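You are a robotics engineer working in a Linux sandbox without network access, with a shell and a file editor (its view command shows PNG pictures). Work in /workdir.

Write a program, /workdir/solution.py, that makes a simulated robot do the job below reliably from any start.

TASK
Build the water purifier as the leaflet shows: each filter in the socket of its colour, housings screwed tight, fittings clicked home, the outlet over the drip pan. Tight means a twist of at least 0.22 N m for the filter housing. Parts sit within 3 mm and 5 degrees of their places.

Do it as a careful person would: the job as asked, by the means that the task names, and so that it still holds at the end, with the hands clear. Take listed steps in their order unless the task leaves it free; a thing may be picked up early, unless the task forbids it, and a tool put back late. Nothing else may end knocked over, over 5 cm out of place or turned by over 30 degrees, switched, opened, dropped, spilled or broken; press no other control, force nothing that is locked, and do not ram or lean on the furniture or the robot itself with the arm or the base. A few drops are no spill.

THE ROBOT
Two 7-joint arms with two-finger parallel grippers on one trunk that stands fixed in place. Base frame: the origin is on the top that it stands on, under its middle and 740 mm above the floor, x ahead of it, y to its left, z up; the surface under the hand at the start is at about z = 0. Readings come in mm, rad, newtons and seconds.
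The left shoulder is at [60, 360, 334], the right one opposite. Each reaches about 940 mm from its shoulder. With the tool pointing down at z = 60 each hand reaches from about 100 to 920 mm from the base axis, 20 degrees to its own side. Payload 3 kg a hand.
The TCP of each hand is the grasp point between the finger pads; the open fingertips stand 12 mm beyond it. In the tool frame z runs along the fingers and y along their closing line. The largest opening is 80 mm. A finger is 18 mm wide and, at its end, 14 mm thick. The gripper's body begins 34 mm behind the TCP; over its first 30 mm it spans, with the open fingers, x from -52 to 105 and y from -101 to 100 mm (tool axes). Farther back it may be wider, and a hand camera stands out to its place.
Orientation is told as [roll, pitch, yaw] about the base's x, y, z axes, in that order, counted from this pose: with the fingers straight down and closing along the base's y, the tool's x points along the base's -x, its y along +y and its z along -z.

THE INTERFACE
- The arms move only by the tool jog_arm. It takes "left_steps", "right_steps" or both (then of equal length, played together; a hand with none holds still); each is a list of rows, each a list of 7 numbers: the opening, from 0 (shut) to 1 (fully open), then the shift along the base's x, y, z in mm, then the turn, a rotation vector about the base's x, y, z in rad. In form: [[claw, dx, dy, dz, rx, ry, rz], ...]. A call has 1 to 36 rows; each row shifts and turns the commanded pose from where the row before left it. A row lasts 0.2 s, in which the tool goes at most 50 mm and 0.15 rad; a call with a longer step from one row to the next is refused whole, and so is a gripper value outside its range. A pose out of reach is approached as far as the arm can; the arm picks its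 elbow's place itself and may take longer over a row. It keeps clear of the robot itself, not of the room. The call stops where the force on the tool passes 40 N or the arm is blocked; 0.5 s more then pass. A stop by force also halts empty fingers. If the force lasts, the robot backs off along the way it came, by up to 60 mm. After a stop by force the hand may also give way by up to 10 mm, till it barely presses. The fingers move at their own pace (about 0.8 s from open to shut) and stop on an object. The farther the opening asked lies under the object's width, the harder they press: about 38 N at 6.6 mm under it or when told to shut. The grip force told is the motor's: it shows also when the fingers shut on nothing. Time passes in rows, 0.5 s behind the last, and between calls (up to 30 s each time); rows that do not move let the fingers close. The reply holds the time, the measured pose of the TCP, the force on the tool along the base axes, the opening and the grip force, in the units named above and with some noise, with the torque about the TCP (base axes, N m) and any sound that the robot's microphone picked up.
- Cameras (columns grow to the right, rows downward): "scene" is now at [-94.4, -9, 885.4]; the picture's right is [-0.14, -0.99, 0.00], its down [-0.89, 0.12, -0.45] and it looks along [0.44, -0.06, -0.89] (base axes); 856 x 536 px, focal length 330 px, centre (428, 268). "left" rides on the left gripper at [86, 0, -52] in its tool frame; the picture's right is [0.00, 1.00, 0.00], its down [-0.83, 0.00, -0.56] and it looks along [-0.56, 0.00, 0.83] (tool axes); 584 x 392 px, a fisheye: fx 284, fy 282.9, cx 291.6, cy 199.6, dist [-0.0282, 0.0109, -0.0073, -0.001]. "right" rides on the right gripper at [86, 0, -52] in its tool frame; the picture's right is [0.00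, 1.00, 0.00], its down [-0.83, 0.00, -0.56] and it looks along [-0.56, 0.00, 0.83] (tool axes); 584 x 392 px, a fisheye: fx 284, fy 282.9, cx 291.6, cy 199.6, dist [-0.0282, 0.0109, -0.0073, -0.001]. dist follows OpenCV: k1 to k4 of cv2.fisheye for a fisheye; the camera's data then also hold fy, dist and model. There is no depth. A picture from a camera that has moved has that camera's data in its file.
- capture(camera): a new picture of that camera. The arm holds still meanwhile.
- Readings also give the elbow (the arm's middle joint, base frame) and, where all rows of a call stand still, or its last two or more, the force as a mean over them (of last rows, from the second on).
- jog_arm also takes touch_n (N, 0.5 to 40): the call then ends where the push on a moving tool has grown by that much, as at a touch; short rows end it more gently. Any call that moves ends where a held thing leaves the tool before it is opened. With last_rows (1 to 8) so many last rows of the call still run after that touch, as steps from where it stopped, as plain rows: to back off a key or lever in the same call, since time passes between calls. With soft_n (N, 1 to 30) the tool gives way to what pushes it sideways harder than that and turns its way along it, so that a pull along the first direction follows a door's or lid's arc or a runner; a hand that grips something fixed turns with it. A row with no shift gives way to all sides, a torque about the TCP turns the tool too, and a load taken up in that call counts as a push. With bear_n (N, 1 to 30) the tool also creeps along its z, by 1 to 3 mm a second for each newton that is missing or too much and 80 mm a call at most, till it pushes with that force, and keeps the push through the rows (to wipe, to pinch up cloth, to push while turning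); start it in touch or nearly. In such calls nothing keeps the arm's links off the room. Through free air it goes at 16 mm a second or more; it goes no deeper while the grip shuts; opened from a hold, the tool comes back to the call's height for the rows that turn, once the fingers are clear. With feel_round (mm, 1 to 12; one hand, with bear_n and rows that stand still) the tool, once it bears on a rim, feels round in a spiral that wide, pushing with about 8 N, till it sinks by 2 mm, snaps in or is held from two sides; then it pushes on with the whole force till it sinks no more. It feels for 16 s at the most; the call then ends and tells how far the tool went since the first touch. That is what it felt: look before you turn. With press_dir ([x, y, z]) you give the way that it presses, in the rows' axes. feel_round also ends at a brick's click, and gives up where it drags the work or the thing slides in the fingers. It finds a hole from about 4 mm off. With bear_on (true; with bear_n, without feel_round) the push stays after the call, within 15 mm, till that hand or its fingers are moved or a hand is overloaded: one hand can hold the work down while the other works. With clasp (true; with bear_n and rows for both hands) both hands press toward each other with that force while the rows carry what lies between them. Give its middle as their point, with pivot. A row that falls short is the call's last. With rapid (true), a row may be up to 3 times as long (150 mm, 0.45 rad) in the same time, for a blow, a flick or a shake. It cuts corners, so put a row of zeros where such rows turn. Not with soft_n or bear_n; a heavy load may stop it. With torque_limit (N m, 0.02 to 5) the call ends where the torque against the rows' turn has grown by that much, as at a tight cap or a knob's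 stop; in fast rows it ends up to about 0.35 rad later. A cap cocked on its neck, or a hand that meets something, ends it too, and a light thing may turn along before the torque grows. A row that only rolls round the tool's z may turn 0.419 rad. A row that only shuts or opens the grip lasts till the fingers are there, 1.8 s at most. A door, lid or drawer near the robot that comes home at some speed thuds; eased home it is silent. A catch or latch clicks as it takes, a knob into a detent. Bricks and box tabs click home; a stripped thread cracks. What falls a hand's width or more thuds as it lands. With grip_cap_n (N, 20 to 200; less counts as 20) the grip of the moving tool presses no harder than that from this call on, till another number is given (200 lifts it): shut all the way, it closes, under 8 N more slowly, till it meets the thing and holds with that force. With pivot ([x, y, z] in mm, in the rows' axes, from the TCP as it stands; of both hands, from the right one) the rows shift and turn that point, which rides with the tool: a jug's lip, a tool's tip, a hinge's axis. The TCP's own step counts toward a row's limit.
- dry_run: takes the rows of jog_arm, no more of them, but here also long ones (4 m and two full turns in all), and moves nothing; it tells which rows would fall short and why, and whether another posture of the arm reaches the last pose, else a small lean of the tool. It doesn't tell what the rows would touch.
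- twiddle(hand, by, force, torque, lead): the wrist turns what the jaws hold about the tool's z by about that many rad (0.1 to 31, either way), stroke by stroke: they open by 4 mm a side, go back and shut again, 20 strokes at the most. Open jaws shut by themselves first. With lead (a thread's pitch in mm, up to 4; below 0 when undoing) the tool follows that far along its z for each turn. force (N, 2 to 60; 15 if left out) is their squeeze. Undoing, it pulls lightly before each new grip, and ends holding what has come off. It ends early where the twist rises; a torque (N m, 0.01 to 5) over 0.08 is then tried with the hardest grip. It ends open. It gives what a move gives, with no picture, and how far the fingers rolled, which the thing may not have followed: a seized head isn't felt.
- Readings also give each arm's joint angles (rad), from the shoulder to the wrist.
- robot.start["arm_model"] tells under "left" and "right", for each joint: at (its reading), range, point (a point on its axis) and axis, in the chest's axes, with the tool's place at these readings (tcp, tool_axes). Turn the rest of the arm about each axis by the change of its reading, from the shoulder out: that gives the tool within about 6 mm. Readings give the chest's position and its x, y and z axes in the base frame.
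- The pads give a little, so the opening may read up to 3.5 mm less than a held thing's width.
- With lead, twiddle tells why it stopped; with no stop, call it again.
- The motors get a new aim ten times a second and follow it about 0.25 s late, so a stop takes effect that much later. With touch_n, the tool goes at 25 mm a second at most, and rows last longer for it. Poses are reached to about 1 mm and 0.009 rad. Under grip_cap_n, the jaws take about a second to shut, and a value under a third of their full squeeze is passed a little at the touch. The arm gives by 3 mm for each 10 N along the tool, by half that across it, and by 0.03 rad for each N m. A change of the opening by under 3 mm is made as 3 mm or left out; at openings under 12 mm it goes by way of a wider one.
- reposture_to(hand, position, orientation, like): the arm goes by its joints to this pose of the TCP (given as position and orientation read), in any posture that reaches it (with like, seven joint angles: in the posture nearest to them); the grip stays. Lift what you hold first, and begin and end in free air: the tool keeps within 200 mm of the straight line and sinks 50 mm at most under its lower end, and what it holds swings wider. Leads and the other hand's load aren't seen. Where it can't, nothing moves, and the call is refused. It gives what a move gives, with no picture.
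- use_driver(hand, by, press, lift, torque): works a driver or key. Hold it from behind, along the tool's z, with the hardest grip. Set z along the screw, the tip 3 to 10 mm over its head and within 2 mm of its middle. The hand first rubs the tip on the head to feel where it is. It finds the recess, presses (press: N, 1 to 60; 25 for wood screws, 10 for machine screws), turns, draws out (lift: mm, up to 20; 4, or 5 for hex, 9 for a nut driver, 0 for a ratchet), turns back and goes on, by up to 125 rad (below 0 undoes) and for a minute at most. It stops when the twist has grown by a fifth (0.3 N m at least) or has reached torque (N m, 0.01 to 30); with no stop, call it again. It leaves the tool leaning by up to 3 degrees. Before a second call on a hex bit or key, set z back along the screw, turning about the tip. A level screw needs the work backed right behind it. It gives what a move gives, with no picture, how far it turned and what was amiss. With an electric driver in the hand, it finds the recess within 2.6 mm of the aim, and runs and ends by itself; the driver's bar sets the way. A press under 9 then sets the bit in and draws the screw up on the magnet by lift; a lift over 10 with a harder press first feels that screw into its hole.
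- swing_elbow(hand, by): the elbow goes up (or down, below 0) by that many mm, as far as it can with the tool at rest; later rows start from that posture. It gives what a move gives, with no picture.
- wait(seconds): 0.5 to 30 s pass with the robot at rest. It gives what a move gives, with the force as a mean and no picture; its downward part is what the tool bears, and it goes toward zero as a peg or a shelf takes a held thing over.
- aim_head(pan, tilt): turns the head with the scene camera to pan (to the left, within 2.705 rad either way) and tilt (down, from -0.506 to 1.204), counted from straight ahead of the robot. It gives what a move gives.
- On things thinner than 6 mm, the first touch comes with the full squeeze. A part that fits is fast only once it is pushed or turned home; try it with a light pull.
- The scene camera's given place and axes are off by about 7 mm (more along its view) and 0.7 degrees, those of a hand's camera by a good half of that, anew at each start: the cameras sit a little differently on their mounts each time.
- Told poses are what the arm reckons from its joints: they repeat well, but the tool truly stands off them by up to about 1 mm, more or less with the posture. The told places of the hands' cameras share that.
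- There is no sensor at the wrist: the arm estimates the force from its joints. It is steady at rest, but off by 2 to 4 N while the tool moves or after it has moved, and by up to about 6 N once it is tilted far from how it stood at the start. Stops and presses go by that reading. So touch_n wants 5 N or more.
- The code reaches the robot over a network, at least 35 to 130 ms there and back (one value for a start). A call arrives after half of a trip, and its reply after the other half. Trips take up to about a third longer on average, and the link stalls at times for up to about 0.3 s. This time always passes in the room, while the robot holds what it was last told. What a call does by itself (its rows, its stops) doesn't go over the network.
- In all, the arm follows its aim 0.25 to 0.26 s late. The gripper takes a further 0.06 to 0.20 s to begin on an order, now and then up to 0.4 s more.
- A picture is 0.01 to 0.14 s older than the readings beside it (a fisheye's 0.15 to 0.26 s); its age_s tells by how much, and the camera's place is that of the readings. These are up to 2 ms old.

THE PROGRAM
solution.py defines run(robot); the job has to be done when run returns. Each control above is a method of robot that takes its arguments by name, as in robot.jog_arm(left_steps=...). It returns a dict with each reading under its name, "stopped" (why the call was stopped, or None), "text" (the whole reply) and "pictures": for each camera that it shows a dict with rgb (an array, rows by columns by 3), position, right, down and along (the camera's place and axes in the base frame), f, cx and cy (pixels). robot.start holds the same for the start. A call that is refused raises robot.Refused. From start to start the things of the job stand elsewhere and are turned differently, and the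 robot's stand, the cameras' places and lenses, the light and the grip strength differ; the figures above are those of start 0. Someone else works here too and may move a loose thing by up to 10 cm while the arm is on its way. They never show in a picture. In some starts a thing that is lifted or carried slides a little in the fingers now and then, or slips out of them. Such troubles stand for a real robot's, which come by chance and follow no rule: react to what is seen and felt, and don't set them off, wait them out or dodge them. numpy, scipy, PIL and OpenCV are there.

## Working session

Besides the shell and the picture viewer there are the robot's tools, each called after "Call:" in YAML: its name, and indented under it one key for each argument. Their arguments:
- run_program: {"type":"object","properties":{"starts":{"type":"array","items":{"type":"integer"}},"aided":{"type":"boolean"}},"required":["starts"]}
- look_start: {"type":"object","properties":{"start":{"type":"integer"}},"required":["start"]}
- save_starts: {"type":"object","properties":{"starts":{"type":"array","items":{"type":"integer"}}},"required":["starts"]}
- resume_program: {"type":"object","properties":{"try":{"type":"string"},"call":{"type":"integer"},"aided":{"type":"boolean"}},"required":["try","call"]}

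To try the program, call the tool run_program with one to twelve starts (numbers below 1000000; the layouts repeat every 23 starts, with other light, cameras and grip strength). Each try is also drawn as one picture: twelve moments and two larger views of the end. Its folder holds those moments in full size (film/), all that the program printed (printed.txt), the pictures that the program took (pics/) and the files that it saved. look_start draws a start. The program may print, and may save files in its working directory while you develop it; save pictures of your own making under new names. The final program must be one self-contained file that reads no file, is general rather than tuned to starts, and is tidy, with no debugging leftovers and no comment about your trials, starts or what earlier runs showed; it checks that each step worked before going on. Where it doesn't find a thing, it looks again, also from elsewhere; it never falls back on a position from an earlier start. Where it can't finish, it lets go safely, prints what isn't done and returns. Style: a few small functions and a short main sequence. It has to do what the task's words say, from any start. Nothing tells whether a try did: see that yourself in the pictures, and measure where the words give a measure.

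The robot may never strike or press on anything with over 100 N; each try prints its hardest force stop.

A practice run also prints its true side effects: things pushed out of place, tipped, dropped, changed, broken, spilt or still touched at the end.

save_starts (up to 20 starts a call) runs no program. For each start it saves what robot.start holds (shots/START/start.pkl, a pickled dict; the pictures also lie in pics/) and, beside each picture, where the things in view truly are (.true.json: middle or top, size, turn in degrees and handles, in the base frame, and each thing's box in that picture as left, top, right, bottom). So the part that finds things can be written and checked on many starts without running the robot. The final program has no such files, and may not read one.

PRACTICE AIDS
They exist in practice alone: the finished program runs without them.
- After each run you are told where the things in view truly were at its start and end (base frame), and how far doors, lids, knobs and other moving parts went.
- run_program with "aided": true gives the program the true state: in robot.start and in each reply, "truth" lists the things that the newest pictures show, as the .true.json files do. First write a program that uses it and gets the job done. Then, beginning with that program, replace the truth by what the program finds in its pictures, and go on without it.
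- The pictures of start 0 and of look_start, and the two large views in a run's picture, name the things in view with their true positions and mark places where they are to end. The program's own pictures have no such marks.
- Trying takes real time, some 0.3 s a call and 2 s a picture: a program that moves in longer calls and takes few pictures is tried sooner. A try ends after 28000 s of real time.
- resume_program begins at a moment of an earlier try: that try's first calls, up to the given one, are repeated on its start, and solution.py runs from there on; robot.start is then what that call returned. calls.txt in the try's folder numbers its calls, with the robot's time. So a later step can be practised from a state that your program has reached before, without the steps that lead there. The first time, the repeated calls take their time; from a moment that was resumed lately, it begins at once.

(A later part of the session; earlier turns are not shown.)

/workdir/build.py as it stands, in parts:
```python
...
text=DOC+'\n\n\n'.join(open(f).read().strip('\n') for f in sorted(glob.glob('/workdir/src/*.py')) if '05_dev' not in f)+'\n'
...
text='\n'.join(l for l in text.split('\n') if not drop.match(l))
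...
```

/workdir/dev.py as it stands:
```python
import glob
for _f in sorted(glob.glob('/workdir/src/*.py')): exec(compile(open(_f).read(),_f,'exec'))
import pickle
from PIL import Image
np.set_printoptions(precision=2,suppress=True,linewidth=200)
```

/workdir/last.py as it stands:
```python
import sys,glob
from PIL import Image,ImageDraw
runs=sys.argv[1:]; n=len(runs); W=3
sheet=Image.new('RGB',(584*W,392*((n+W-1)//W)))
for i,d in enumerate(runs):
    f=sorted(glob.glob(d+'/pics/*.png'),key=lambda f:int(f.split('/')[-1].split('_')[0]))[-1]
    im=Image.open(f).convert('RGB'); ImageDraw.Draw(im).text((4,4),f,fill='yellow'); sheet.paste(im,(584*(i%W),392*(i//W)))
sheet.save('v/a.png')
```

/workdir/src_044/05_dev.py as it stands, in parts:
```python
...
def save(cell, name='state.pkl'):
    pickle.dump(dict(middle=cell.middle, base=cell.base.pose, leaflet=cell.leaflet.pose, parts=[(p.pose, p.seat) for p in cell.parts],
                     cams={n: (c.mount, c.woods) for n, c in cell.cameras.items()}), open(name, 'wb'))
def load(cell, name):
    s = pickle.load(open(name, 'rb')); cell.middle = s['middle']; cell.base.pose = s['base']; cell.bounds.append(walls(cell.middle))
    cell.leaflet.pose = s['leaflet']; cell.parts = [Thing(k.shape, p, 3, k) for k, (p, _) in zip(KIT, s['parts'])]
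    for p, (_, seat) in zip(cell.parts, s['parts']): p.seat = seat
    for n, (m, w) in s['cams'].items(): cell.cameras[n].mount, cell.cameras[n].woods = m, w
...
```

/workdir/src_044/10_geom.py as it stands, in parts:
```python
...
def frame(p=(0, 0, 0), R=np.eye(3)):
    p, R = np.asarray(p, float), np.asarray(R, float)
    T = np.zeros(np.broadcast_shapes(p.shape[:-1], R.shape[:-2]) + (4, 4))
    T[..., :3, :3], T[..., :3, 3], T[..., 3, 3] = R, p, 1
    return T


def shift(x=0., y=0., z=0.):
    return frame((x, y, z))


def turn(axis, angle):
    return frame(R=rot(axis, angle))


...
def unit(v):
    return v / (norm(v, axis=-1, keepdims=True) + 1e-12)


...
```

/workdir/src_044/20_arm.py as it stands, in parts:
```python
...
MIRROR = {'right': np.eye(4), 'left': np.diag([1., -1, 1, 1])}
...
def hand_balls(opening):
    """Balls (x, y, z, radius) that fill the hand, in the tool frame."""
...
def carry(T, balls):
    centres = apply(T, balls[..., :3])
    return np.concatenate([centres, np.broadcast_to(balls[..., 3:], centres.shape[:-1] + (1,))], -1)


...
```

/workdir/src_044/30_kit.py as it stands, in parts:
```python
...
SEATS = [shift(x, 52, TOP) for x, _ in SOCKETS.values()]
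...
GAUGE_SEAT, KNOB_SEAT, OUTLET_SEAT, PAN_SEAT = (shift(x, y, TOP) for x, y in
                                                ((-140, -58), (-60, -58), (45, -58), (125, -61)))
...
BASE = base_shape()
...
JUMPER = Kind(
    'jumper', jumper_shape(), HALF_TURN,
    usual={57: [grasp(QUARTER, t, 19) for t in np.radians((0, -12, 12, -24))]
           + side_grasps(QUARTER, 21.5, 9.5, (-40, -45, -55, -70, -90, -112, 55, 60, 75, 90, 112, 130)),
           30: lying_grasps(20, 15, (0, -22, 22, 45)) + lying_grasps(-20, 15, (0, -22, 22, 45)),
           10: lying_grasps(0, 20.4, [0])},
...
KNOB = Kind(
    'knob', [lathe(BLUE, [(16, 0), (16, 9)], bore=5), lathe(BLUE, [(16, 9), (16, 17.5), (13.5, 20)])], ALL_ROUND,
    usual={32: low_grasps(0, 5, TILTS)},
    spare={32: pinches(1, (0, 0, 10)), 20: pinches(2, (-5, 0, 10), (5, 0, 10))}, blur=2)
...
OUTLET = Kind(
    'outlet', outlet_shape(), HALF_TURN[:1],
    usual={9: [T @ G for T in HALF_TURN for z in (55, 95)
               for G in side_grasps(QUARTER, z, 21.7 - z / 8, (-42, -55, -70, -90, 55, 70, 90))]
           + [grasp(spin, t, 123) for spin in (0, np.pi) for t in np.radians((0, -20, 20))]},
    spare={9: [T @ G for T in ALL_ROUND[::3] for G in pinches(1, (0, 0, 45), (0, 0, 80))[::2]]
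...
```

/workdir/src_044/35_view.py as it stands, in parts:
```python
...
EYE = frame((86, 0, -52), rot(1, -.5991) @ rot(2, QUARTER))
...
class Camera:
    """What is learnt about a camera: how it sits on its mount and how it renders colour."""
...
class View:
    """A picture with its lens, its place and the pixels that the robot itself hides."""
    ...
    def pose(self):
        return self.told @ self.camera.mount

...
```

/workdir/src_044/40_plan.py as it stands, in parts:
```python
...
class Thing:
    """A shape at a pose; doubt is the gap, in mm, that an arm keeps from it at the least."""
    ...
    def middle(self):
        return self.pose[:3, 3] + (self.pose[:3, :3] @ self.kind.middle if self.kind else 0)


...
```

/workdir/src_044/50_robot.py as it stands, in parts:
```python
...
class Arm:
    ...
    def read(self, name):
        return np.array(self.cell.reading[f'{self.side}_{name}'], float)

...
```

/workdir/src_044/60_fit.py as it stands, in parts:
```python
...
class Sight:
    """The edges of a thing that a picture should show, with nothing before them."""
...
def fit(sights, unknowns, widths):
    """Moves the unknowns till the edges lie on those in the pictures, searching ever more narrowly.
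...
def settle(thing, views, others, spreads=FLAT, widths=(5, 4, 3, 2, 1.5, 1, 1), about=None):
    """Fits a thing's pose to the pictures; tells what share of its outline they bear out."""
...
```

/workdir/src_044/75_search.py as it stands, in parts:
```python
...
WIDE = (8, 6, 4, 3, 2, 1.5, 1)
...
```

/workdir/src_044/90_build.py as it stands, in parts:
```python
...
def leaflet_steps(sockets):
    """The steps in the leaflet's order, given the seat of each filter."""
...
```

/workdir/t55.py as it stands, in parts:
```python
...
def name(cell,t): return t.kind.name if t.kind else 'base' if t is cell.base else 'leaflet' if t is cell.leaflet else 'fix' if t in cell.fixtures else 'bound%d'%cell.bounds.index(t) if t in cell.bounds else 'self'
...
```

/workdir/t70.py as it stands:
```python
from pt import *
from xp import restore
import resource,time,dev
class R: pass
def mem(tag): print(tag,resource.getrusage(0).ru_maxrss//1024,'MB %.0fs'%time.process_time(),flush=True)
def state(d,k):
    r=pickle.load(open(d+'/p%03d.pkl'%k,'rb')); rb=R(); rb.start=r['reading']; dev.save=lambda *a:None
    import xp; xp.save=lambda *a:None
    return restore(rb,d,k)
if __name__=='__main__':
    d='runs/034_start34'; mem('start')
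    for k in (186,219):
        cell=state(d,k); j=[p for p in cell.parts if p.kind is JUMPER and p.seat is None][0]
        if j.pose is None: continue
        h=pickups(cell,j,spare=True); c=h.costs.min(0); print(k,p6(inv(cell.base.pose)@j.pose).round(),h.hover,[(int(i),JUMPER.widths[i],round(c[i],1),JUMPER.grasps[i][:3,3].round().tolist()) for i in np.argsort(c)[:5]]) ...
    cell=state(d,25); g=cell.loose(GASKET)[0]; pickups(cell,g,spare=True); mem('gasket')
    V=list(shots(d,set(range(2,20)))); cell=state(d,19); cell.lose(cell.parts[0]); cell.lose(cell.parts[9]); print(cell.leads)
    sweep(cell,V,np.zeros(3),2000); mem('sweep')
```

Call:
run_program:
  starts: [200,201,202,203,204,205]

```text
start 200: the program ran to its end; ended at 2131 s after 1238 calls; force stops 0; side effects: none; picture: runs/044_start200/film.png
truly, at the start (base frame, mm): purifier base middle [335.0, -50.0, 31.0], turned -90.0 degrees; gasket middle [493.0, 130.0, 4.0], turned -135.0 degrees; sediment filter middle [167.0, 1.0, 48.0], turned 128.0 degrees; gasket middle [138.0, -226.0, 4.0], turned 123.0 degrees; carbon filter middle [309.0, 331.0, 48.0], turned -157.0 degrees; gasket middle [340.0, 506.0, 4.0], turned 23.0 degrees; membrane filter middle [107.0, 130.0, 48.0], turned -145.0 degrees; mineral filter middle [425.0, -286.0, 48.0], turned 85.0 degrees; drip pan middle [557.0, -386.0, 9.0], turned 27.0 degrees; drip grid middle [492.0, -82.0, 10.0], turned 110.0 degrees; filter housing middle [208.0, 417.0, 29.0], turned -57.0 degrees; filter housing middle [331.0, -322.0, 29.0], turned -164.0 degrees; filter housing middle [201.0, 239.0, 29.0], turned -167.0 degrees; filter housing middle [277.0, -593.0, 29.0], turned 97.0 degrees; pressure gauge middle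 [341.0, -461.0, 13.0], turned 164.0 degrees; flow knob middle [483.0, -264.0, 10.0], turned -71.0 degrees
truly, at the end (base frame, mm): purifier base middle [334.0, -51.0, 31.0], turned -90.0 degrees; gasket middle [386.0, 84.0, 44.0], turned -102.0 degrees; sediment filter middle [387.0, 84.0, 88.0], turned 94.0 degrees; gasket middle [386.0, -97.0, 44.0], turned 74.0 degrees; carbon filter middle [386.0, -6.0, 88.0], turned 98.0 degrees; gasket middle [386.0, -7.0, 44.0], turned -141.0 degrees; membrane filter middle [386.0, -96.0, 88.0], turned -100.0 degrees; gasket middle [385.0, -186.0, 44.0], turned -123.0 degrees; mineral filter middle [385.0, -186.0, 88.0], turned 86.0 degrees; drip pan middle [273.0, -175.0, 49.0], turned 90.0 degrees; drip grid middle [272.0, -175.0, 54.0], turned -90.0 degrees; filter housing middle [385.0, -186.0, 98.0], turned 178.0 degrees; filter housing middle [386.0, -96.0, 99.0], turned 146.0 degrees; filter housing middle [387.0, 84.0, 98.0], turned 142.0 degrees; filter housing middle [386.0, -6.0, 98.0], turned 172.0 degrees; pressure gauge middle [277.0, 89.0, 53.0], turned -89.0 degrees
Trouble with the step "sediment filter": the sediment filter is not where it was.
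Trouble with the step "housing 3": the housing is not where it was.
Trouble with the step "housing 4": the housing is not where it was.
Trouble with the step "outlet": the outlet does not click.
Trouble with the step "outlet": the outlet is not where it was.

start 201: the program ran to its end; ended at 2948 s after 1827 calls; force stops 0; side effects: none; picture: runs/044_start201/film.png
truly, at the start (base frame, mm): purifier base middle [235.0, 7.0, 31.0], turned -82.0 degrees; gasket middle [190.0, 287.0, 4.0], turned 2.0 degrees; sediment filter middle [546.0, -414.0, 48.0], turned 121.0 degrees; gasket middle [255.0, -455.0, 4.0], turned -30.0 degrees; carbon filter middle [276.0, 393.0, 48.0], turned -73.0 degrees; gasket middle [430.0, 170.0, 4.0], turned -79.0 degrees; membrane filter middle [496.0, 3.0, 48.0], turned 95.0 degrees; gasket middle [442.0, -346.0, 4.0], turned -57.0 degrees; mineral filter middle [434.0, -464.0, 48.0], turned 95.0 degrees; drip pan middle [383.0, -258.0, 9.0], turned 9.0 degrees; drip grid middle [436.0, 90.0, 10.0], turned 88.0 degrees; filter housing middle [347.0, 281.0, 29.0], turned 22.0 degrees; filter housing middle [571.0, -297.0, 29.0], turned -166.0 degrees; filter housing middle [475.0, 354.0, 29.0], turned -96.0 degrees; filter housing middle [474.0, -74.0, 29.0], turned 4.0 degrees; pressure gauge middle [190.0, -259.0, 13.0], turned -168.0 degrees
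truly, at the end (base frame, mm): purifier base middle [235.0, 7.0, 31.0], turned -82.0 degrees; gasket middle [304.0, -120.0, 44.0], turned 93.0 degrees; sediment filter middle [268.0, 147.0, 88.0], turned -170.0 degrees; gasket middle [292.0, -31.0, 44.0], turned -16.0 degrees; carbon filter middle [280.0, 58.0, 88.0], turned 10.0 degrees; gasket middle [269.0, 147.0, 44.0], turned -72.0 degrees; membrane filter middle [292.0, -31.0, 88.0], turned 58.0 degrees; gasket middle [280.0, 58.0, 44.0], turned -35.0 degrees; mineral filter middle [304.0, -120.0, 88.0], turned 102.0 degrees; drip pan middle [190.0, -126.0, 49.0], turned 98.0 degrees; drip grid middle [191.0, -126.0, 54.0], turned 98.0 degrees; filter housing middle [292.0, -31.0, 98.0], turned 165.0 degrees; filter housing middle [304.0, -120.0, 98.0], turned 155.0 degrees; filter housing middle [268.0, 147.0, 99.0], turned -101.0 degrees; filter housing middle [280.0, 58.0, 98.0], turned 119.0 degrees; pressure gauge middle [159.0, 138.0, 53.0], turned -41.0 degrees
Trouble with the step "gasket 4": the gasket slipped out of the fingers.
Trouble with the step "gasket 4": the gasket slipped out of the fingers.
Trouble with the step "housing 1": the housing is not where it was.
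Trouble with the step "housing 1": the housing slipped out of the fingers.
Trouble with the step "jumper 1": no free way for the left arm.
Trouble with the step "jumper 1": no free way for the left arm.
Trouble with the step "jumper 1": no free way for the left arm.
Trouble with the step "jumper 1": no free way for the left arm.
Trouble with the step "jumper 2": the jumper slipped out of the fingers.
Trouble with the step "jumper 3": the jumper does not go into its seat.
Trouble with the step "drip pan": the drip pan does not go into its seat.
Trouble with the step "outlet": the outlet slipped out of the fingers.

start 202: the program ran to its end; ended at 2156 s after 1255 calls; force stops 0; side effects: none; picture: runs/044_start202/film.png
truly, at the start (base frame, mm): purifier base middle [335.0, 50.0, 31.0], turned -90.0 degrees; gasket middle [199.0, 315.0, 4.0], turned 92.0 degrees; sediment filter middle [485.0, -56.0, 48.0], turned 92.0 degrees; gasket middle [293.0, -436.0, 4.0], turned 140.0 degrees; carbon filter middle [123.0, 146.0, 48.0], turned 125.0 degrees; gasket middle [463.0, 317.0, 4.0], turned 61.0 degrees; membrane filter middle [188.0, 97.0, 48.0], turned 12.0 degrees; gasket middle [502.0, -137.0, 4.0], turned 97.0 degrees; mineral filter middle [374.0, -414.0, 48.0], turned 47.0 degrees; drip pan middle [444.0, -250.0, 9.0], turned 1.0 degrees; drip grid middle [494.0, 180.0, 10.0], turned 45.0 degrees; filter housing middle [331.0, 354.0, 29.0], turned -176.0 degrees; filter housing middle [591.0, -246.0, 29.0], turned 120.0 degrees; filter housing middle [642.0, 340.0, 29.0], turned 163.0 degrees; filter housing middle [313.0, -228.0, 29.0], turned 40.0 degrees; pressure gauge middle [183.0, -253.0, 13.0], turned 109.0 degrees
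truly, at the end (base frame, mm): purifier base middle [334.0, 49.0, 31.0], turned -90.0 degrees; gasket middle [385.0, -86.0, 44.0], turned 94.0 degrees; sediment filter middle [387.0, 184.0, 88.0], turned 121.0 degrees; gasket middle [386.0, 4.0, 44.0], turned 154.0 degrees; carbon filter middle [386.0, 94.0, 88.0], turned 170.0 degrees; gasket middle [387.0, 183.0, 44.0], turned 92.0 degrees; membrane filter middle [386.0, 4.0, 88.0], turned -33.0 degrees; gasket middle [386.0, 94.0, 44.0], turned 124.0 degrees; mineral filter middle [386.0, -86.0, 88.0], turned 77.0 degrees; drip pan middle [273.0, -76.0, 49.0], turned 90.0 degrees; drip grid middle [273.0, -75.0, 54.0], turned 90.0 degrees; filter housing middle [386.0, -86.0, 98.0], turned -149.0 degrees; filter housing middle [387.0, 184.0, 98.0], turned 158.0 degrees; filter housing middle [386.0, 4.0, 98.0], turned 137.0 degrees; filter housing middle [386.0, 94.0, 98.0], turned 112.0 degrees; pressure gauge middle [277.0, 189.0, 53.0], turned -14.0 degrees
Trouble with the step "housing 2": the housing slipped out of the fingers.
Trouble with the step "housing 3": the housing slipped out of the fingers.
Trouble with the step "housing 3": the housing does not go into its seat.
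Trouble with the step "housing 4": no way to move the housing.
Trouble with the step "housing 4": the right hand did not get to its place.
Trouble with the step "housing 4": no way to move the housing.
Trouble with the step "housing 4": the right hand did not get to its place.
Trouble with the step "housing 4": no way to move the housing.
Trouble with the step "outlet": the outlet slipped out of the fingers.

start 203: the program ran to its end; ended at 1826 s after 1032 calls; force stops 0; side effects: none; picture: runs/044_start203/film.png
truly, at the start (base frame, mm): purifier base middle [335.0, 150.0, 31.0], turned -90.0 degrees; gasket middle [314.0, 619.0, 4.0], turned -15.0 degrees; sediment filter middle [484.0, -164.0, 48.0], turned 58.0 degrees; gasket middle [330.0, -330.0, 4.0], turned 102.0 degrees; carbon filter middle [376.0, 705.0, 48.0], turned -88.0 degrees; gasket middle [209.0, 398.0, 4.0], turned -134.0 degrees; membrane filter middle [494.0, 446.0, 48.0], turned 21.0 degrees; gasket middle [122.0, 45.0, 4.0], turned 38.0 degrees; mineral filter middle [551.0, -157.0, 48.0], turned 44.0 degrees; drip pan middle [491.0, 187.0, 9.0], turned 176.0 degrees; drip grid middle [417.0, 493.0, 10.0], turned 6.0 degrees; filter housing middle [634.0, 455.0, 29.0], turned 88.0 degrees; filter housing middle [499.0, 72.0, 29.0], turned -5.0 degrees; filter housing middle [61.0, -122.0, 29.0], turned 121.0 degrees; pressure gauge middle [381.0, -107.0, 13.0], turned -56.0 degrees; flow knob middle [479.0, 313.0, 10.0], turned 23.0 degrees
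truly, at the end (base frame, mm): purifier base middle [337.0, 150.0, 31.0], turned -90.0 degrees; gasket middle [388.0, 195.0, 44.0], turned -77.0 degrees; sediment filter middle [388.0, 286.0, 88.0], turned 133.0 degrees; gasket middle [388.0, 285.0, 44.0], turned 43.0 degrees; carbon filter middle [388.0, 196.0, 88.0], turned -132.0 degrees; gasket middle [390.0, 16.0, 44.0], turned -61.0 degrees; membrane filter middle [389.0, 106.0, 88.0], turned 6.0 degrees; gasket middle [390.0, 106.0, 44.0], turned -80.0 degrees; mineral filter middle [389.0, 14.0, 89.0], turned 59.0 degrees; drip pan middle [277.0, 25.0, 49.0], turned 90.0 degrees; drip grid middle [277.0, 25.0, 54.0], turned -90.0 degrees; filter housing middle [390.0, 16.0, 98.0], turned 109.0 degrees; filter housing middle [388.0, 196.0, 98.0], turned 9.0 degrees; filter housing middle [388.0, 286.0, 98.0], turned 174.0 degrees; filter housing middle [389.0, 106.0, 98.0], turned 173.0 degrees; pressure gauge middle [278.0, 290.0, 53.0], turned -131.0 degrees
Trouble with the step "jumper 1": the gauge has been moved.

start 204: the program ran to its end; ended at 2137 s after 1241 calls; force stops 0; side effects: none; picture: runs/044_start204/film.png
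truly, at the start (base frame, mm): purifier base middle [345.0, 17.0, 31.0], turned -90.0 degrees; gasket middle [166.0, 432.0, 4.0], turned -17.0 degrees; sediment filter middle [598.0, -260.0, 48.0], turned 86.0 degrees; gasket middle [150.0, -28.0, 4.0], turned -133.0 degrees; carbon filter middle [340.0, 282.0, 48.0], turned 91.0 degrees; gasket middle [120.0, 69.0, 4.0], turned 155.0 degrees; membrane filter middle [373.0, 525.0, 48.0], turned 139.0 degrees; gasket middle [373.0, -262.0, 4.0], turned 89.0 degrees; mineral filter middle [129.0, -212.0, 48.0], turned -89.0 degrees; drip pan middle [256.0, -232.0, 9.0], turned 25.0 degrees; drip grid middle [513.0, 256.0, 10.0], turned 26.0 degrees; filter housing middle [252.0, 311.0, 29.0], turned 95.0 degrees; filter housing middle [327.0, -354.0, 29.0], turned -8.0 degrees; filter housing middle [401.0, 439.0, 29.0], turned -22.0 degrees; filter housing middle [218.0, -376.0, 29.0], turned 87.0 degrees; pressure gauge middle [432.0, -460.0, 13.0], turned 88.0 degrees
truly, at the end (base frame, mm): purifier base middle [345.0, 18.0, 31.0], turned -90.0 degrees; gasket middle [395.0, -117.0, 44.0], turned 154.0 degrees; sediment filter middle [397.0, 153.0, 88.0], turned 116.0 degrees; gasket middle [397.0, 62.0, 44.0], turned 60.0 degrees; carbon filter middle [397.0, 63.0, 88.0], turned 106.0 degrees; gasket middle [397.0, -27.0, 44.0], turned 6.0 degrees; membrane filter middle [397.0, -27.0, 88.0], turned 63.0 degrees; gasket middle [397.0, 152.0, 44.0], turned 82.0 degrees; mineral filter middle [396.0, -117.0, 88.0], turned -14.0 degrees; drip pan middle [283.0, -106.0, 49.0], turned 90.0 degrees; drip grid middle [284.0, -108.0, 54.0], turned 90.0 degrees; filter housing middle [397.0, 153.0, 98.0], turned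 143.0 degrees; filter housing middle [397.0, 63.0, 98.0], turned -55.0 degrees; filter housing middle [397.0, -27.0, 99.0], turned -19.0 degrees; filter housing middle [396.0, -117.0, 98.0], turned 174.0 degrees; pressure gauge middle [287.0, 158.0, 53.0], turned 132.0 degrees
Trouble with the step "gasket 1": the gasket slipped out of the fingers.
Trouble with the step "gasket 4": the gasket is not where it was.
Trouble with the step "housing 2": the fingers did not close on the housing.
Trouble with the step "jumper 1": the jumper does not go into its seat.
Trouble with the step "drip pan": the drip pan does not go into its seat.

start 205: the program ran to its end; ended at 1798 s after 970 calls; force stops 0; side effects: none; picture: runs/044_start205/film.png
truly, at the start (base frame, mm): purifier base middle [335.0, 250.0, 31.0], turned -90.0 degrees; gasket middle [388.0, 496.0, 4.0], turned 169.0 degrees; sediment filter middle [184.0, 310.0, 48.0], turned 109.0 degrees; gasket middle [339.0, -14.0, 4.0], turned 47.0 degrees; carbon filter middle [481.0, 494.0, 48.0], turned -18.0 degrees; gasket middle [144.0, 674.0, 4.0], turned 151.0 degrees; membrane filter middle [482.0, 242.0, 48.0], turned 121.0 degrees; gasket middle [588.0, -135.0, 4.0], turned 155.0 degrees; mineral filter middle [497.0, 118.0, 48.0], turned 55.0 degrees; drip pan middle [155.0, 0.0, 9.0], turned 100.0 degrees; drip grid middle [340.0, 778.0, 10.0], turned -86.0 degrees; filter housing middle [245.0, 774.0, 29.0], turned -178.0 degrees; filter housing middle [176.0, -208.0, 29.0], turned 19.0 degrees; filter housing middle [415.0, 644.0, 29.0], turned 180.0 degrees; filter housing middle [623.0, -21.0, 29.0], turned -48.0 degrees; pressure gauge middle [367.0, -295.0,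 13.0], turned -101.0 degrees
truly, at the end (base frame, mm): purifier base middle [334.0, 250.0, 31.0], turned -90.0 degrees; gasket middle [387.0, 205.0, 44.0], turned 140.0 degrees; sediment filter middle [386.0, 385.0, 88.0], turned 19.0 degrees; gasket middle [386.0, 295.0, 44.0], turned -12.0 degrees; carbon filter middle [386.0, 295.0, 88.0], turned -34.0 degrees; gasket middle [386.0, 115.0, 44.0], turned -42.0 degrees; membrane filter middle [387.0, 205.0, 88.0], turned 151.0 degrees; gasket middle [386.0, 385.0, 44.0], turned 109.0 degrees; mineral filter middle [387.0, 115.0, 88.0], turned 71.0 degrees; drip pan middle [275.0, 124.0, 49.0], turned -90.0 degrees; drip grid middle [274.0, 124.0, 54.0], turned -90.0 degrees; filter housing middle [386.0, 295.0, 98.0], turned -142.0 degrees; filter housing middle [387.0, 115.0, 99.0], turned 130.0 degrees; filter housing middle [386.0, 385.0, 98.0], turned -142.0 degrees; filter housing middle [387.0, 205.0, 98.0], turned -7.0 degrees; pressure gauge middle [276.0, 390.0, 53.0], turned -116.0 degrees
Trouble with the step "gasket 3": the left hand did not get to its place.
```

```bash
cd /workdir; md5sum solution.py final.py; python3 last.py runs/044_start20{0,1,2,3,4,5}; ls runs/044_start200 runs/044_start200/film; tail -5 runs/044_start200/calls.txt | cut -c1-200; cat runs/044_start200/printed.txt
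```

```text
5c7c0257d9f5c5939f54c388611b1927  solution.py
5c7c0257d9f5c5939f54c388611b1927  final.py
runs/044_start200:
calls.txt
film
film.png
pics
printed.txt
solution.py

runs/044_start200/film:
00_0s.png
01_44s.png
02_120s.png
03_189s.png
04_289s.png
05_451s.png
06_751s.png
07_934s.png
08_1160s.png
09_1466s.png
10_1803s.png
11_2131s.png
1209 2121.3 s capture
1210 2125.9 s reposture_to
1211 2127.4 s reposture_to
1212 2128.8 s reposture_to
1213 2131.1 s reposture_to
Trouble with the step "sediment filter": the sediment filter is not where it was.
Trouble with the step "housing 3": the housing is not where it was.
Trouble with the step "housing 4": the housing is not where it was.
Trouble with the step "outlet": the outlet does not click.
Trouble with the step "outlet": the outlet is not where it was.
```

View /workdir/v/a.png

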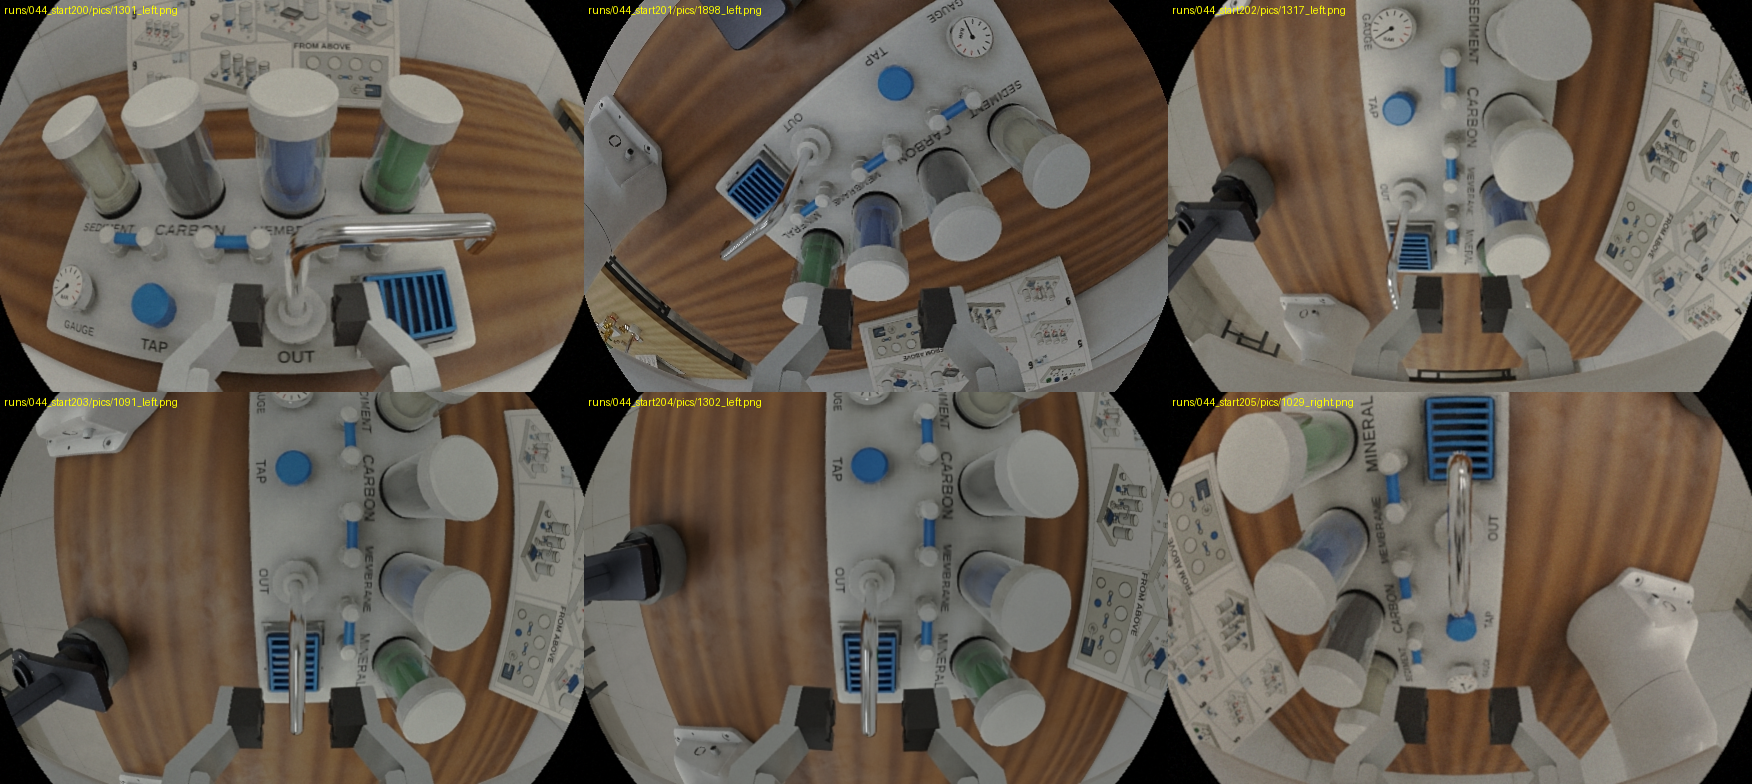

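```bash
cd /workdir; cat t77.py; ls runs/044_start200/pics | tail -4; cat runs/044_start200/pics/1301_left.json 2>/dev/null | head -c 900; echo; python3 -c "
from PIL import Image
im=Image.open('runs/044_start200/film.png'); print(im.size); w,h=im.size; im.crop((0,int(h*.55),w,h)).save('v/b.png')"; ls -l --time-style=full-iso runs/044_start20*/film.png
```

```text
from t70 import *
import sys
for d in sys.argv[1:]:
    n=len(glob.glob(d+'/p[0-9]*.pkl'))
    V=[v for v in shots(d,set(range(n-5,n+1))) if v.parts[-1].seat is not None]
    if not V: print(d,'no outlet'); continue
    v=V[-1]; out=[]
    for yaw in (-.15,0,.15):
        seat=v.base.pose@OUTLET_SEAT; g=Thing(OUTLET.shape,seat@turn(2,yaw),0,OUTLET)
        s=settle(g,V,[p for p in v.parts[:-1] if p.pose is not None],(1,1,.3,.003,.003,.2),WIDE,seat); out.append((round(s,2),p6(inv(seat)@g.pose)[[0,1,5]].round(1).tolist()))
    print(d[5:],len(V),max(out), [o[1][2] for o in out], [l.split('grasp')[1].split()[0] for l in open(d+'/log.txt') if 'take outlet' in l][-1])
981_right.json
981_right.png
994_right.json
994_right.png
{"position": [230.6, -95.8, 247.5], "right": [-0.0159, -0.9999, -0.0055], "down": [-0.8096, 0.0161, -0.5867], "along": [0.5867, -0.0048, -0.8098], "f": 284.0, "cx": 291.6, "cy": 199.6, "fy": 282.9, "dist": [-0.0282, 0.0109, -0.0073, -0.001], "model": "fisheye", "age_s": 0.245}
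(1280, 1000)
-rw-r--r-- 1 agent agent 1399389 1970-01-01 00:00:00.000000000 +0000 runs/044_start200/film.png
-rw-r--r-- 1 agent agent 1327471 1970-01-01 00:00:00.000000000 +0000 runs/044_start201/film.png
-rw-r--r-- 1 agent agent 1376075 1970-01-01 00:00:00.000000000 +0000 runs/044_start202/film.png
-rw-r--r-- 1 agent agent 1375575 1970-01-01 00:00:00.000000000 +0000 runs/044_start203/film.png
-rw-r--r-- 1 agent agent 1310050 1970-01-01 00:00:00.000000000 +0000 runs/044_start204/film.png
-rw-r--r-- 1 agent agent 1379984 1970-01-01 00:00:00.000000000 +0000 runs/044_start205/film.png
```

View /workdir/v/b.png

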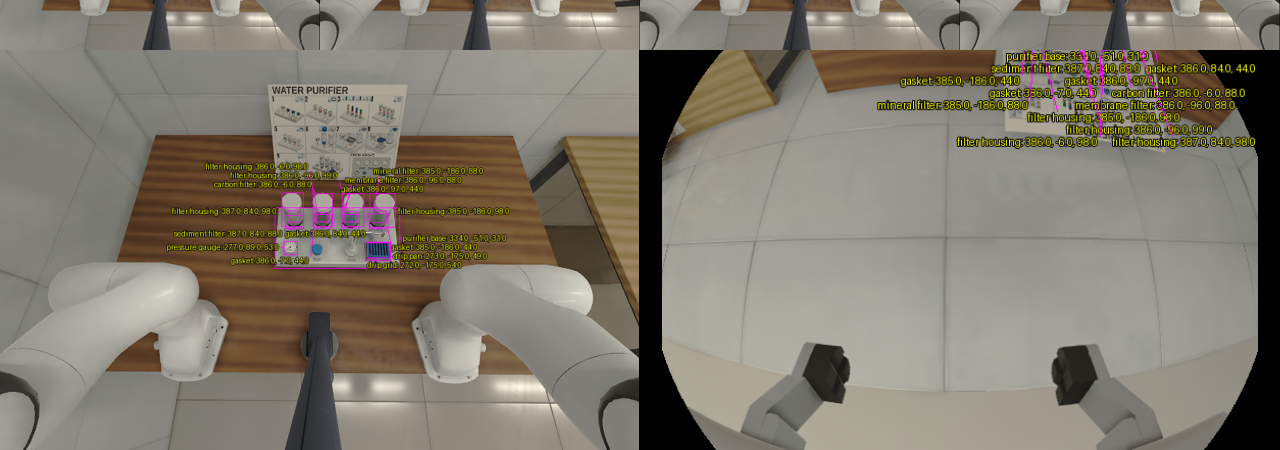

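```bash
cd /workdir; cat > meas.py <<'E'
"""meas.py rundir x y yaw ... : offsets of jumpers, knob, gauge, outlet from their seats in the try's last pictures"""
import sys,json,glob
from dev import *
def pics(d):
    return sorted((f for f in glob.glob(d+'/pics/*.png') if 'scene' not in f),key=lambda f:int(f.split('/')[-1].split('_')[0]))
def view(f,cams):
    j=json.load(open(f[:-4]+'.json')); j['rgb']=np.array(Image.open(f).convert('RGB'))
    for k in ('position','right','down','along'): j[k]=np.array(j[k])
    tool=frame(j['position'],Rotation.from_matrix(np.array([j[k] for k in ('right','down','along')]).T).as_matrix())@inv(EYE)
    return View(j,cams[f.split('_')[-1][:-4]],carry(tool,np.vstack([hand_balls(24),hand_balls(60)])))
A=sys.argv[1:]
for d,x,y,yaw in zip(A[::4],A[1::4],A[2::4],A[3::4]):
    cams={s:Camera() for s in MIRROR}; F=pics(d); [view(f,cams) for f in F[:12]]
    V=[view(f,cams) for f in F[-14:]]
    B=Thing(BASE,shift(float(x),float(y))@turn(2,np.radians(float(yaw))),0)
    steps=leaflet_steps(SEATS); V=[v for v in V if norm(v.pose[:2,3]-B.middle[:2])<330]
    parts=lambda:[Thing(s.kind.shape,B.pose@s.seat,1,s.kind) for s in steps]
    for w,slack in (((7,6,5,4,3),.01),((3,2,2,1.5),.3),((1.5,1,1),.5)):
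        U=[(B,(.5,.5,.1,.0005,.0005,.006),frame(B.middle))]+[(cams[s],(4,4,6,.008,.008,.008),None) for s in MIRROR]+[(v,np.repeat([slack,slack/500],3),None) for v in V]
        fit([Sight(v,B,parts()) for v in V],U,w)
    out=[]; P=parts()
    for s,p in zip(steps,P):
        if s.kind in (JUMPER,KNOB,OUTLET):
            seat=B.pose@(OUTLET_SEAT if s.kind is OUTLET else s.seat); res=[]
            for a in ((-.15,0,.15) if s.kind is OUTLET else (0,)):
                g=Thing(s.kind.shape,seat@turn(2,a),0,s.kind)
                sup=settle(g,V[-1:] if s.kind is OUTLET else V[-6:],[q for q in P if q is not p],(1,1,.3,.003,.003,.2) if s.kind is OUTLET else (2,2,2,.03,.03,.05),WIDE if s.kind is OUTLET else (4,3,2,1.5,1,1),seat)
                res.append((sup,p6(inv(seat)@g.pose)))
            sup,e=max(res,key=lambda r:r[0]); out.append('%s s%.2f %.1fmm %.1fdeg'%(s.name.replace('umper ',''),sup,norm(e[:3]),norm(e[3:])))
    print(d[5:],' | '.join(out))
E
python3 meas.py runs/044_start200 334 -51 -90 runs/044_start201 235 7 -82 runs/044_start202 334 49 -90 runs/044_start203 337 150 -90 runs/044_start204 345 18 -90 runs/044_start205 334 250 -90
```

```text
044_start200 j1 s0.48 1.8mm 1.2deg | j2 s0.53 1.8mm 0.8deg | j3 s0.51 1.5mm 1.1deg | knob s0.90 1.3mm 2.2deg | outlet s0.53 0.8mm 0.8deg
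044_start201 j1 s0.51 0.9mm 0.6deg | j2 s0.51 1.0mm 0.8deg | j3 s0.60 1.7mm 1.0deg | knob s0.82 2.0mm 1.1deg | outlet s0.63 0.9mm 0.2deg
044_start202 j1 s0.56 0.3mm 0.2deg | j2 s0.57 0.7mm 0.8deg | j3 s0.56 0.8mm 0.6deg | knob s0.90 0.7mm 1.8deg | outlet s0.55 1.0mm 0.1deg
044_start203 j1 s0.54 4.0mm 0.9deg | j2 s0.56 3.8mm 0.5deg | j3 s0.49 0.8mm 0.6deg | knob s0.87 1.7mm 1.5deg | outlet s0.66 0.7mm 1.5deg
044_start204 j1 s0.57 1.4mm 1.1deg | j2 s0.57 1.1mm 1.2deg | j3 s0.52 0.2mm 0.8deg | knob s0.88 1.4mm 3.2deg | outlet s0.66 0.6mm 1.9deg
044_start205 j1 s0.41 1.7mm 0.4deg | j2 s0.46 1.8mm 0.3deg | j3 s0.57 2.2mm 0.6deg | knob s0.76 0.8mm 0.9deg | outlet s0.47 0.4mm 0.3deg
```

```bash
cd /workdir; for s in 200 201 202 203 204 205; do echo $s $(grep -c twiddle runs/044_start$s/calls.txt); done; grep -n -E "twiddle" runs/044_start201/calls.txt | tail -3; awk '{c[$4]++} END{for(k in c)print k,c[k]}' runs/044_start201/calls.txt; cat t40.py
```

```text
200 8
201 8
202 8
203 8
204 8
205 8
618:618 1163.9 s twiddle
672:672 1278.4 s twiddle
673:673 1315.2 s twiddle
wait 251
jog_arm 595
twiddle 8
reposture_to 703
aim_head 1
capture 251
from pt import *
import sys
d=sys.argv[1]; t0,t1=map(float,sys.argv[2:4]); n=int(sys.argv[4])
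V=list(shots(d,lambda r:t0<=r['reading']['time']<=t1))[:n]; print([(v.k,round(v.t)) for v in V]); show(V,3,scale=.8)
```

```bash
cd /workdir; cat > meas2.py <<'E'
import sys
sys.argv=sys.argv[:1]
exec(open('meas.py').read())
d='runs/044_start203'; cams={s:Camera() for s in MIRROR}; F=pics(d); [view(f,cams) for f in F[:12]]
V=[(f,view(f,cams)) for f in F[-30:]]
B=Thing(BASE,shift(337,150)@turn(2,np.radians(-89.6)),0)
V=[(f,v) for f,v in V if norm(v.pose[:2,3]-B.middle[:2])<300]
steps=leaflet_steps(SEATS); parts=lambda:[Thing(s.kind.shape,B.pose@s.seat,1,s.kind) for s in steps[:15]]
for w,slack in (((7,6,5,4,3),.01),((3,2,2,1.5),.3),((1.5,1,1),.5)):
    U=[(B,(.5,.5,.1,.0005,.0005,.006),frame(B.middle))]+[(cams[s],(4,4,6,.008,.008,.008),None) for s in MIRROR]+[(v,np.repeat([slack,slack/500],3),None) for _,v in V]
    fit([Sight(v,B,parts()) for _,v in V],U,w)
P=parts(); print(p6(B.pose))
for f,v in V[-13:]:
    out=[]
    for s,p in zip(steps[12:15],P[12:]):
        seat=B.pose@s.seat; g=Thing(JUMPER.shape,seat,0,JUMPER)
        sup=settle(g,[v],[q for q in P if q is not p],(.4,.4,3,.002,.002,.01),(4,3,2,1.5,1,1),seat); ray=unit(v.pose[:3,3]-p.middle)
        out.append('s%.2f z%+.1f el%2.0f d%3.0f'%(sup,(inv(seat)@g.pose)[2,3],np.degrees(np.arcsin(ray[2])),norm(v.pose[:3,3]-p.middle)))
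    print(f.split('/')[-1],' | '.join(out))
sheet=Image.new('RGB',(584*3,392*2))
for i,(f,v) in enumerate(V[-11::2]): sheet.paste(Image.open(f).convert('RGB'),(584*(i%3),392*(i//3)))
sheet.save('v/a.png')
E
python3 meas2.py
```

```text
[337.15 150.35   0.01  -0.    -0.01 -89.77]
951_right.png s0.49 z+1.7 el51 d193 | s0.52 z+0.9 el54 d186 | s0.47 z+0.6 el43 d219
972_left.png s0.38 z+0.7 el20 d266 | s0.58 z+1.4 el27 d200 | s0.22 z+1.4 el35 d159
979_left.png s0.50 z+1.4 el30 d282 | s0.64 z+1.1 el39 d221 | s0.53 z+0.7 el49 d186
988_left.png s0.00 z+0.0 el32 d244 | s0.00 z+0.0 el24 d316 | s0.00 z+0.0 el19 d396
1001_left.png s0.39 z+0.7 el24 d274 | s0.61 z+0.9 el32 d210 | s0.15 z+1.4 el40 d172
1024_left.png s0.51 z+1.2 el32 d289 | s0.62 z+1.1 el41 d229 | s0.42 z+0.7 el51 d195
1030_right.png s0.38 z+0.8 el50 d340 | s0.44 z+0.3 el63 d291 | s0.64 z+0.2 el80 d264
1033_right.png s0.39 z-0.2 el49 d342 | s0.42 z-1.7 el63 d292 | s0.63 z-1.2 el81 d263
1036_right.png s0.30 z+0.9 el57 d309 | s0.46 z+1.1 el62 d295 | s0.49 z+1.4 el58 d308
1040_right.png s0.44 z+1.2 el68 d247 | s0.40 z+1.0 el51 d293 | s0.38 z+0.5 el40 d356
1072_left.png s0.00 z+0.0 el31 d445 | s0.00 z+0.0 el39 d371 | s0.45 z+0.3 el49 d306
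1083_left.png s0.60 z+2.8 el68 d220 | s0.66 z+0.7 el75 d210 | s0.55 z+0.4 el59 d237
1091_left.png s0.56 z+2.6 el70 d267 | s0.65 z+0.6 el78 d256 | s0.57 z+0.5 el65 d276
```

View /workdir/v/a.png

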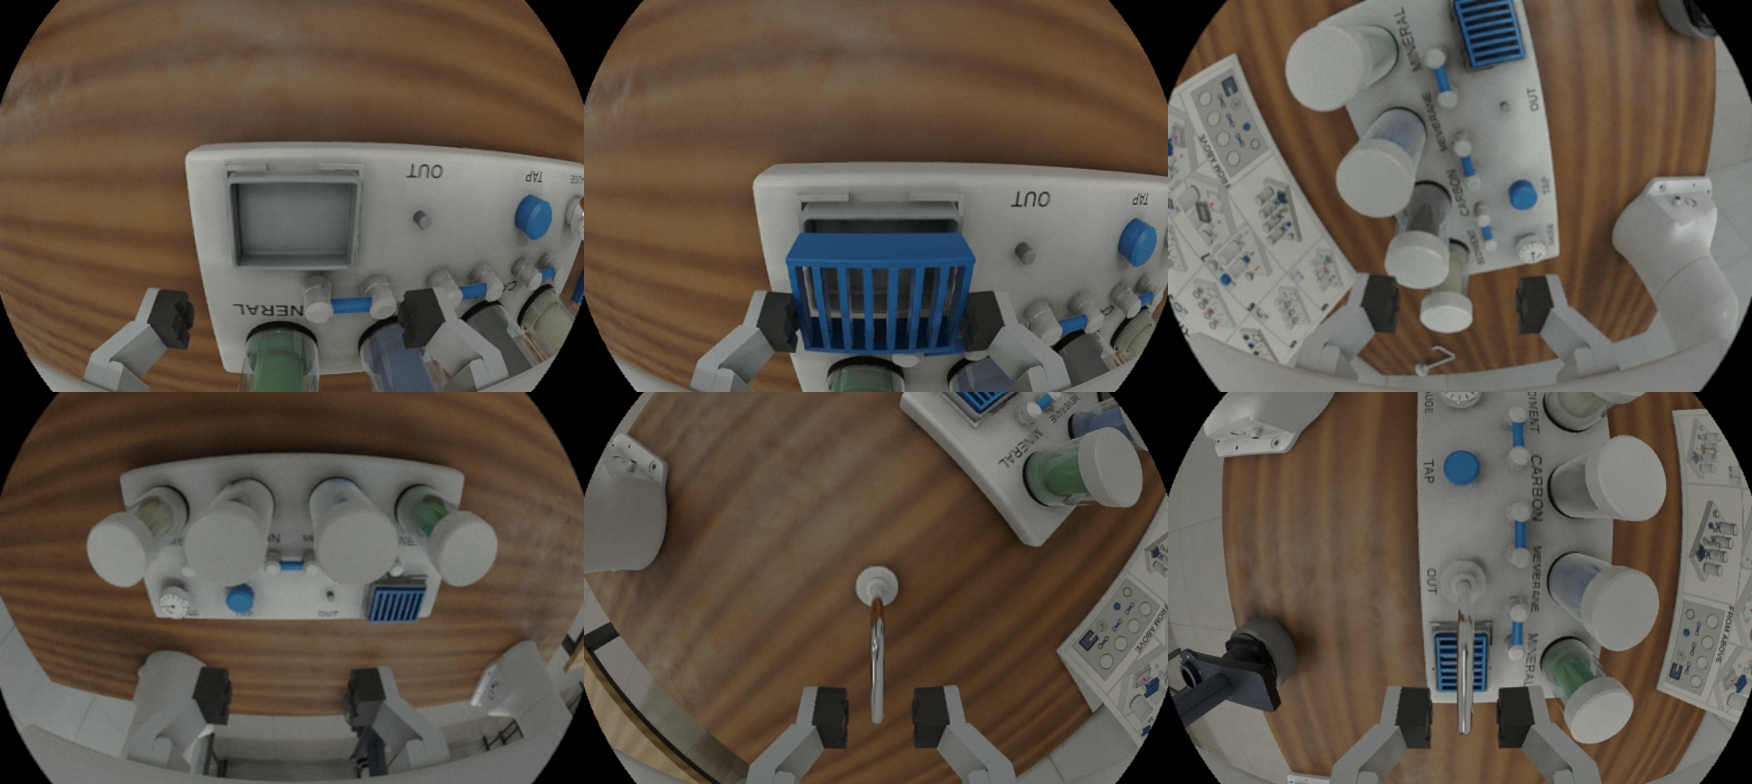

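```bash
cd /workdir; cat > seq.py <<'E'
import sys,glob,json
from PIL import Image,ImageDraw
d,t0,t1,n=sys.argv[1],float(sys.argv[2]),float(sys.argv[3]),int(sys.argv[4])
T=[float(l.split()[1]) for l in open(d+'/calls.txt') if 'capture' in l]
F=sorted(glob.glob(d+'/pics/*.png'),key=lambda f:(int(f.split('/')[-1].split('_')[0]),f))[-len(T):]
S=[(t,f) for t,f in zip(T,F) if t0<=t<=t1]
print(' '.join('%d:%s%s'%(t,f.split('_')[-1][0],[round(x) for x in json.load(open(f[:-4]+'.json'))['position']]) for t,f in S).replace(', ',','))
if len(sys.argv)>5: S=[s for s in S if str(int(s[0])) in sys.argv[5:]]
S=S[::max(1,len(S)//n)][:n]; w,h=438,294
sheet=Image.new('RGB',(w*4,h*((len(S)+3)//4)))
for i,(t,f) in enumerate(S):
    im=Image.open(f).convert('RGB').resize((w,h)); ImageDraw.Draw(im).text((4,4),'%d %s'%(t,f.split('/')[-1]),fill='yellow'); sheet.paste(im,(w*(i%4),h*(i//4)))
sheet.save('v/a.png')
E
python3 seq.py runs/044_start201 1315 1900 12; awk '$2>1315 && $2<1900{ if($2-p>9) printf "%s(+%d %s) ", $2, $2-p, $4} {p=$2}' runs/044_start201/calls.txt
```

```text
1317:l[368,-60,244] 1324:l[333,409,206] 1352:l[397,-452,141] 1359:l[402,-434,178] 1370:r[142,-86,310] 1373:r[235,-125,310] 1380:l[270,133,311] 1383:l[236,138,311] 1394:r[315,263,191] 1399:r[352,259,191] 1410:l[456,508,192] 1416:l[353,550,192] 1432:l[400,-444,207] 1457:l[348,362,142] 1464:l[366,362,178] 1475:r[143,-88,310] 1479:r[236,-126,309] 1487:l[271,132,310] 1489:l[236,136,310] 1500:r[376,-533,216] 1506:r[430,-534,215] 1511:r[504,-406,215] 1524:l[366,-291,192] 1541:l[348,362,205] 1566:l[377,-451,140] 1573:l[383,-433,177] 1584:r[142,-88,309] 1587:r[236,-126,310] 1596:l[270,132,310] 1598:l[236,136,311] 1609:r[341,261,216] 1613:r[367,257,217] 1619:r[474,362,216] 1628:r[267,389,215] 1646:l[380,-445,207] 1671:l[354,362,143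] 1677:l[364,363,181] 1687:r[143,-87,310] 1692:r[236,-125,309] 1700:l[270,132,311] 1702:l[236,136,310] 1711:r[356,-534,216] 1719:r[436,-524,216] 1723:r[489,-433,216] 1734:l[346,-291,192] 1748:l[343,363,206] 1764:l[434,435,46] 1771:l[443,446,89] 1785:r[293,294,142] 1803:r[121,81,112] 1815:r[116,79,161] 1828:r[527,162,106] 1847:r[527,-366,146] 1854:r[541,-378,186] 1858:r[480,-319,161] 1875:r[122,-60,310] 1879:r[236,-126,310] 1887:l[270,132,310] 1890:l[236,137,311] 1898:r[442,-340,215]
1315.2(+36 twiddle) 
```

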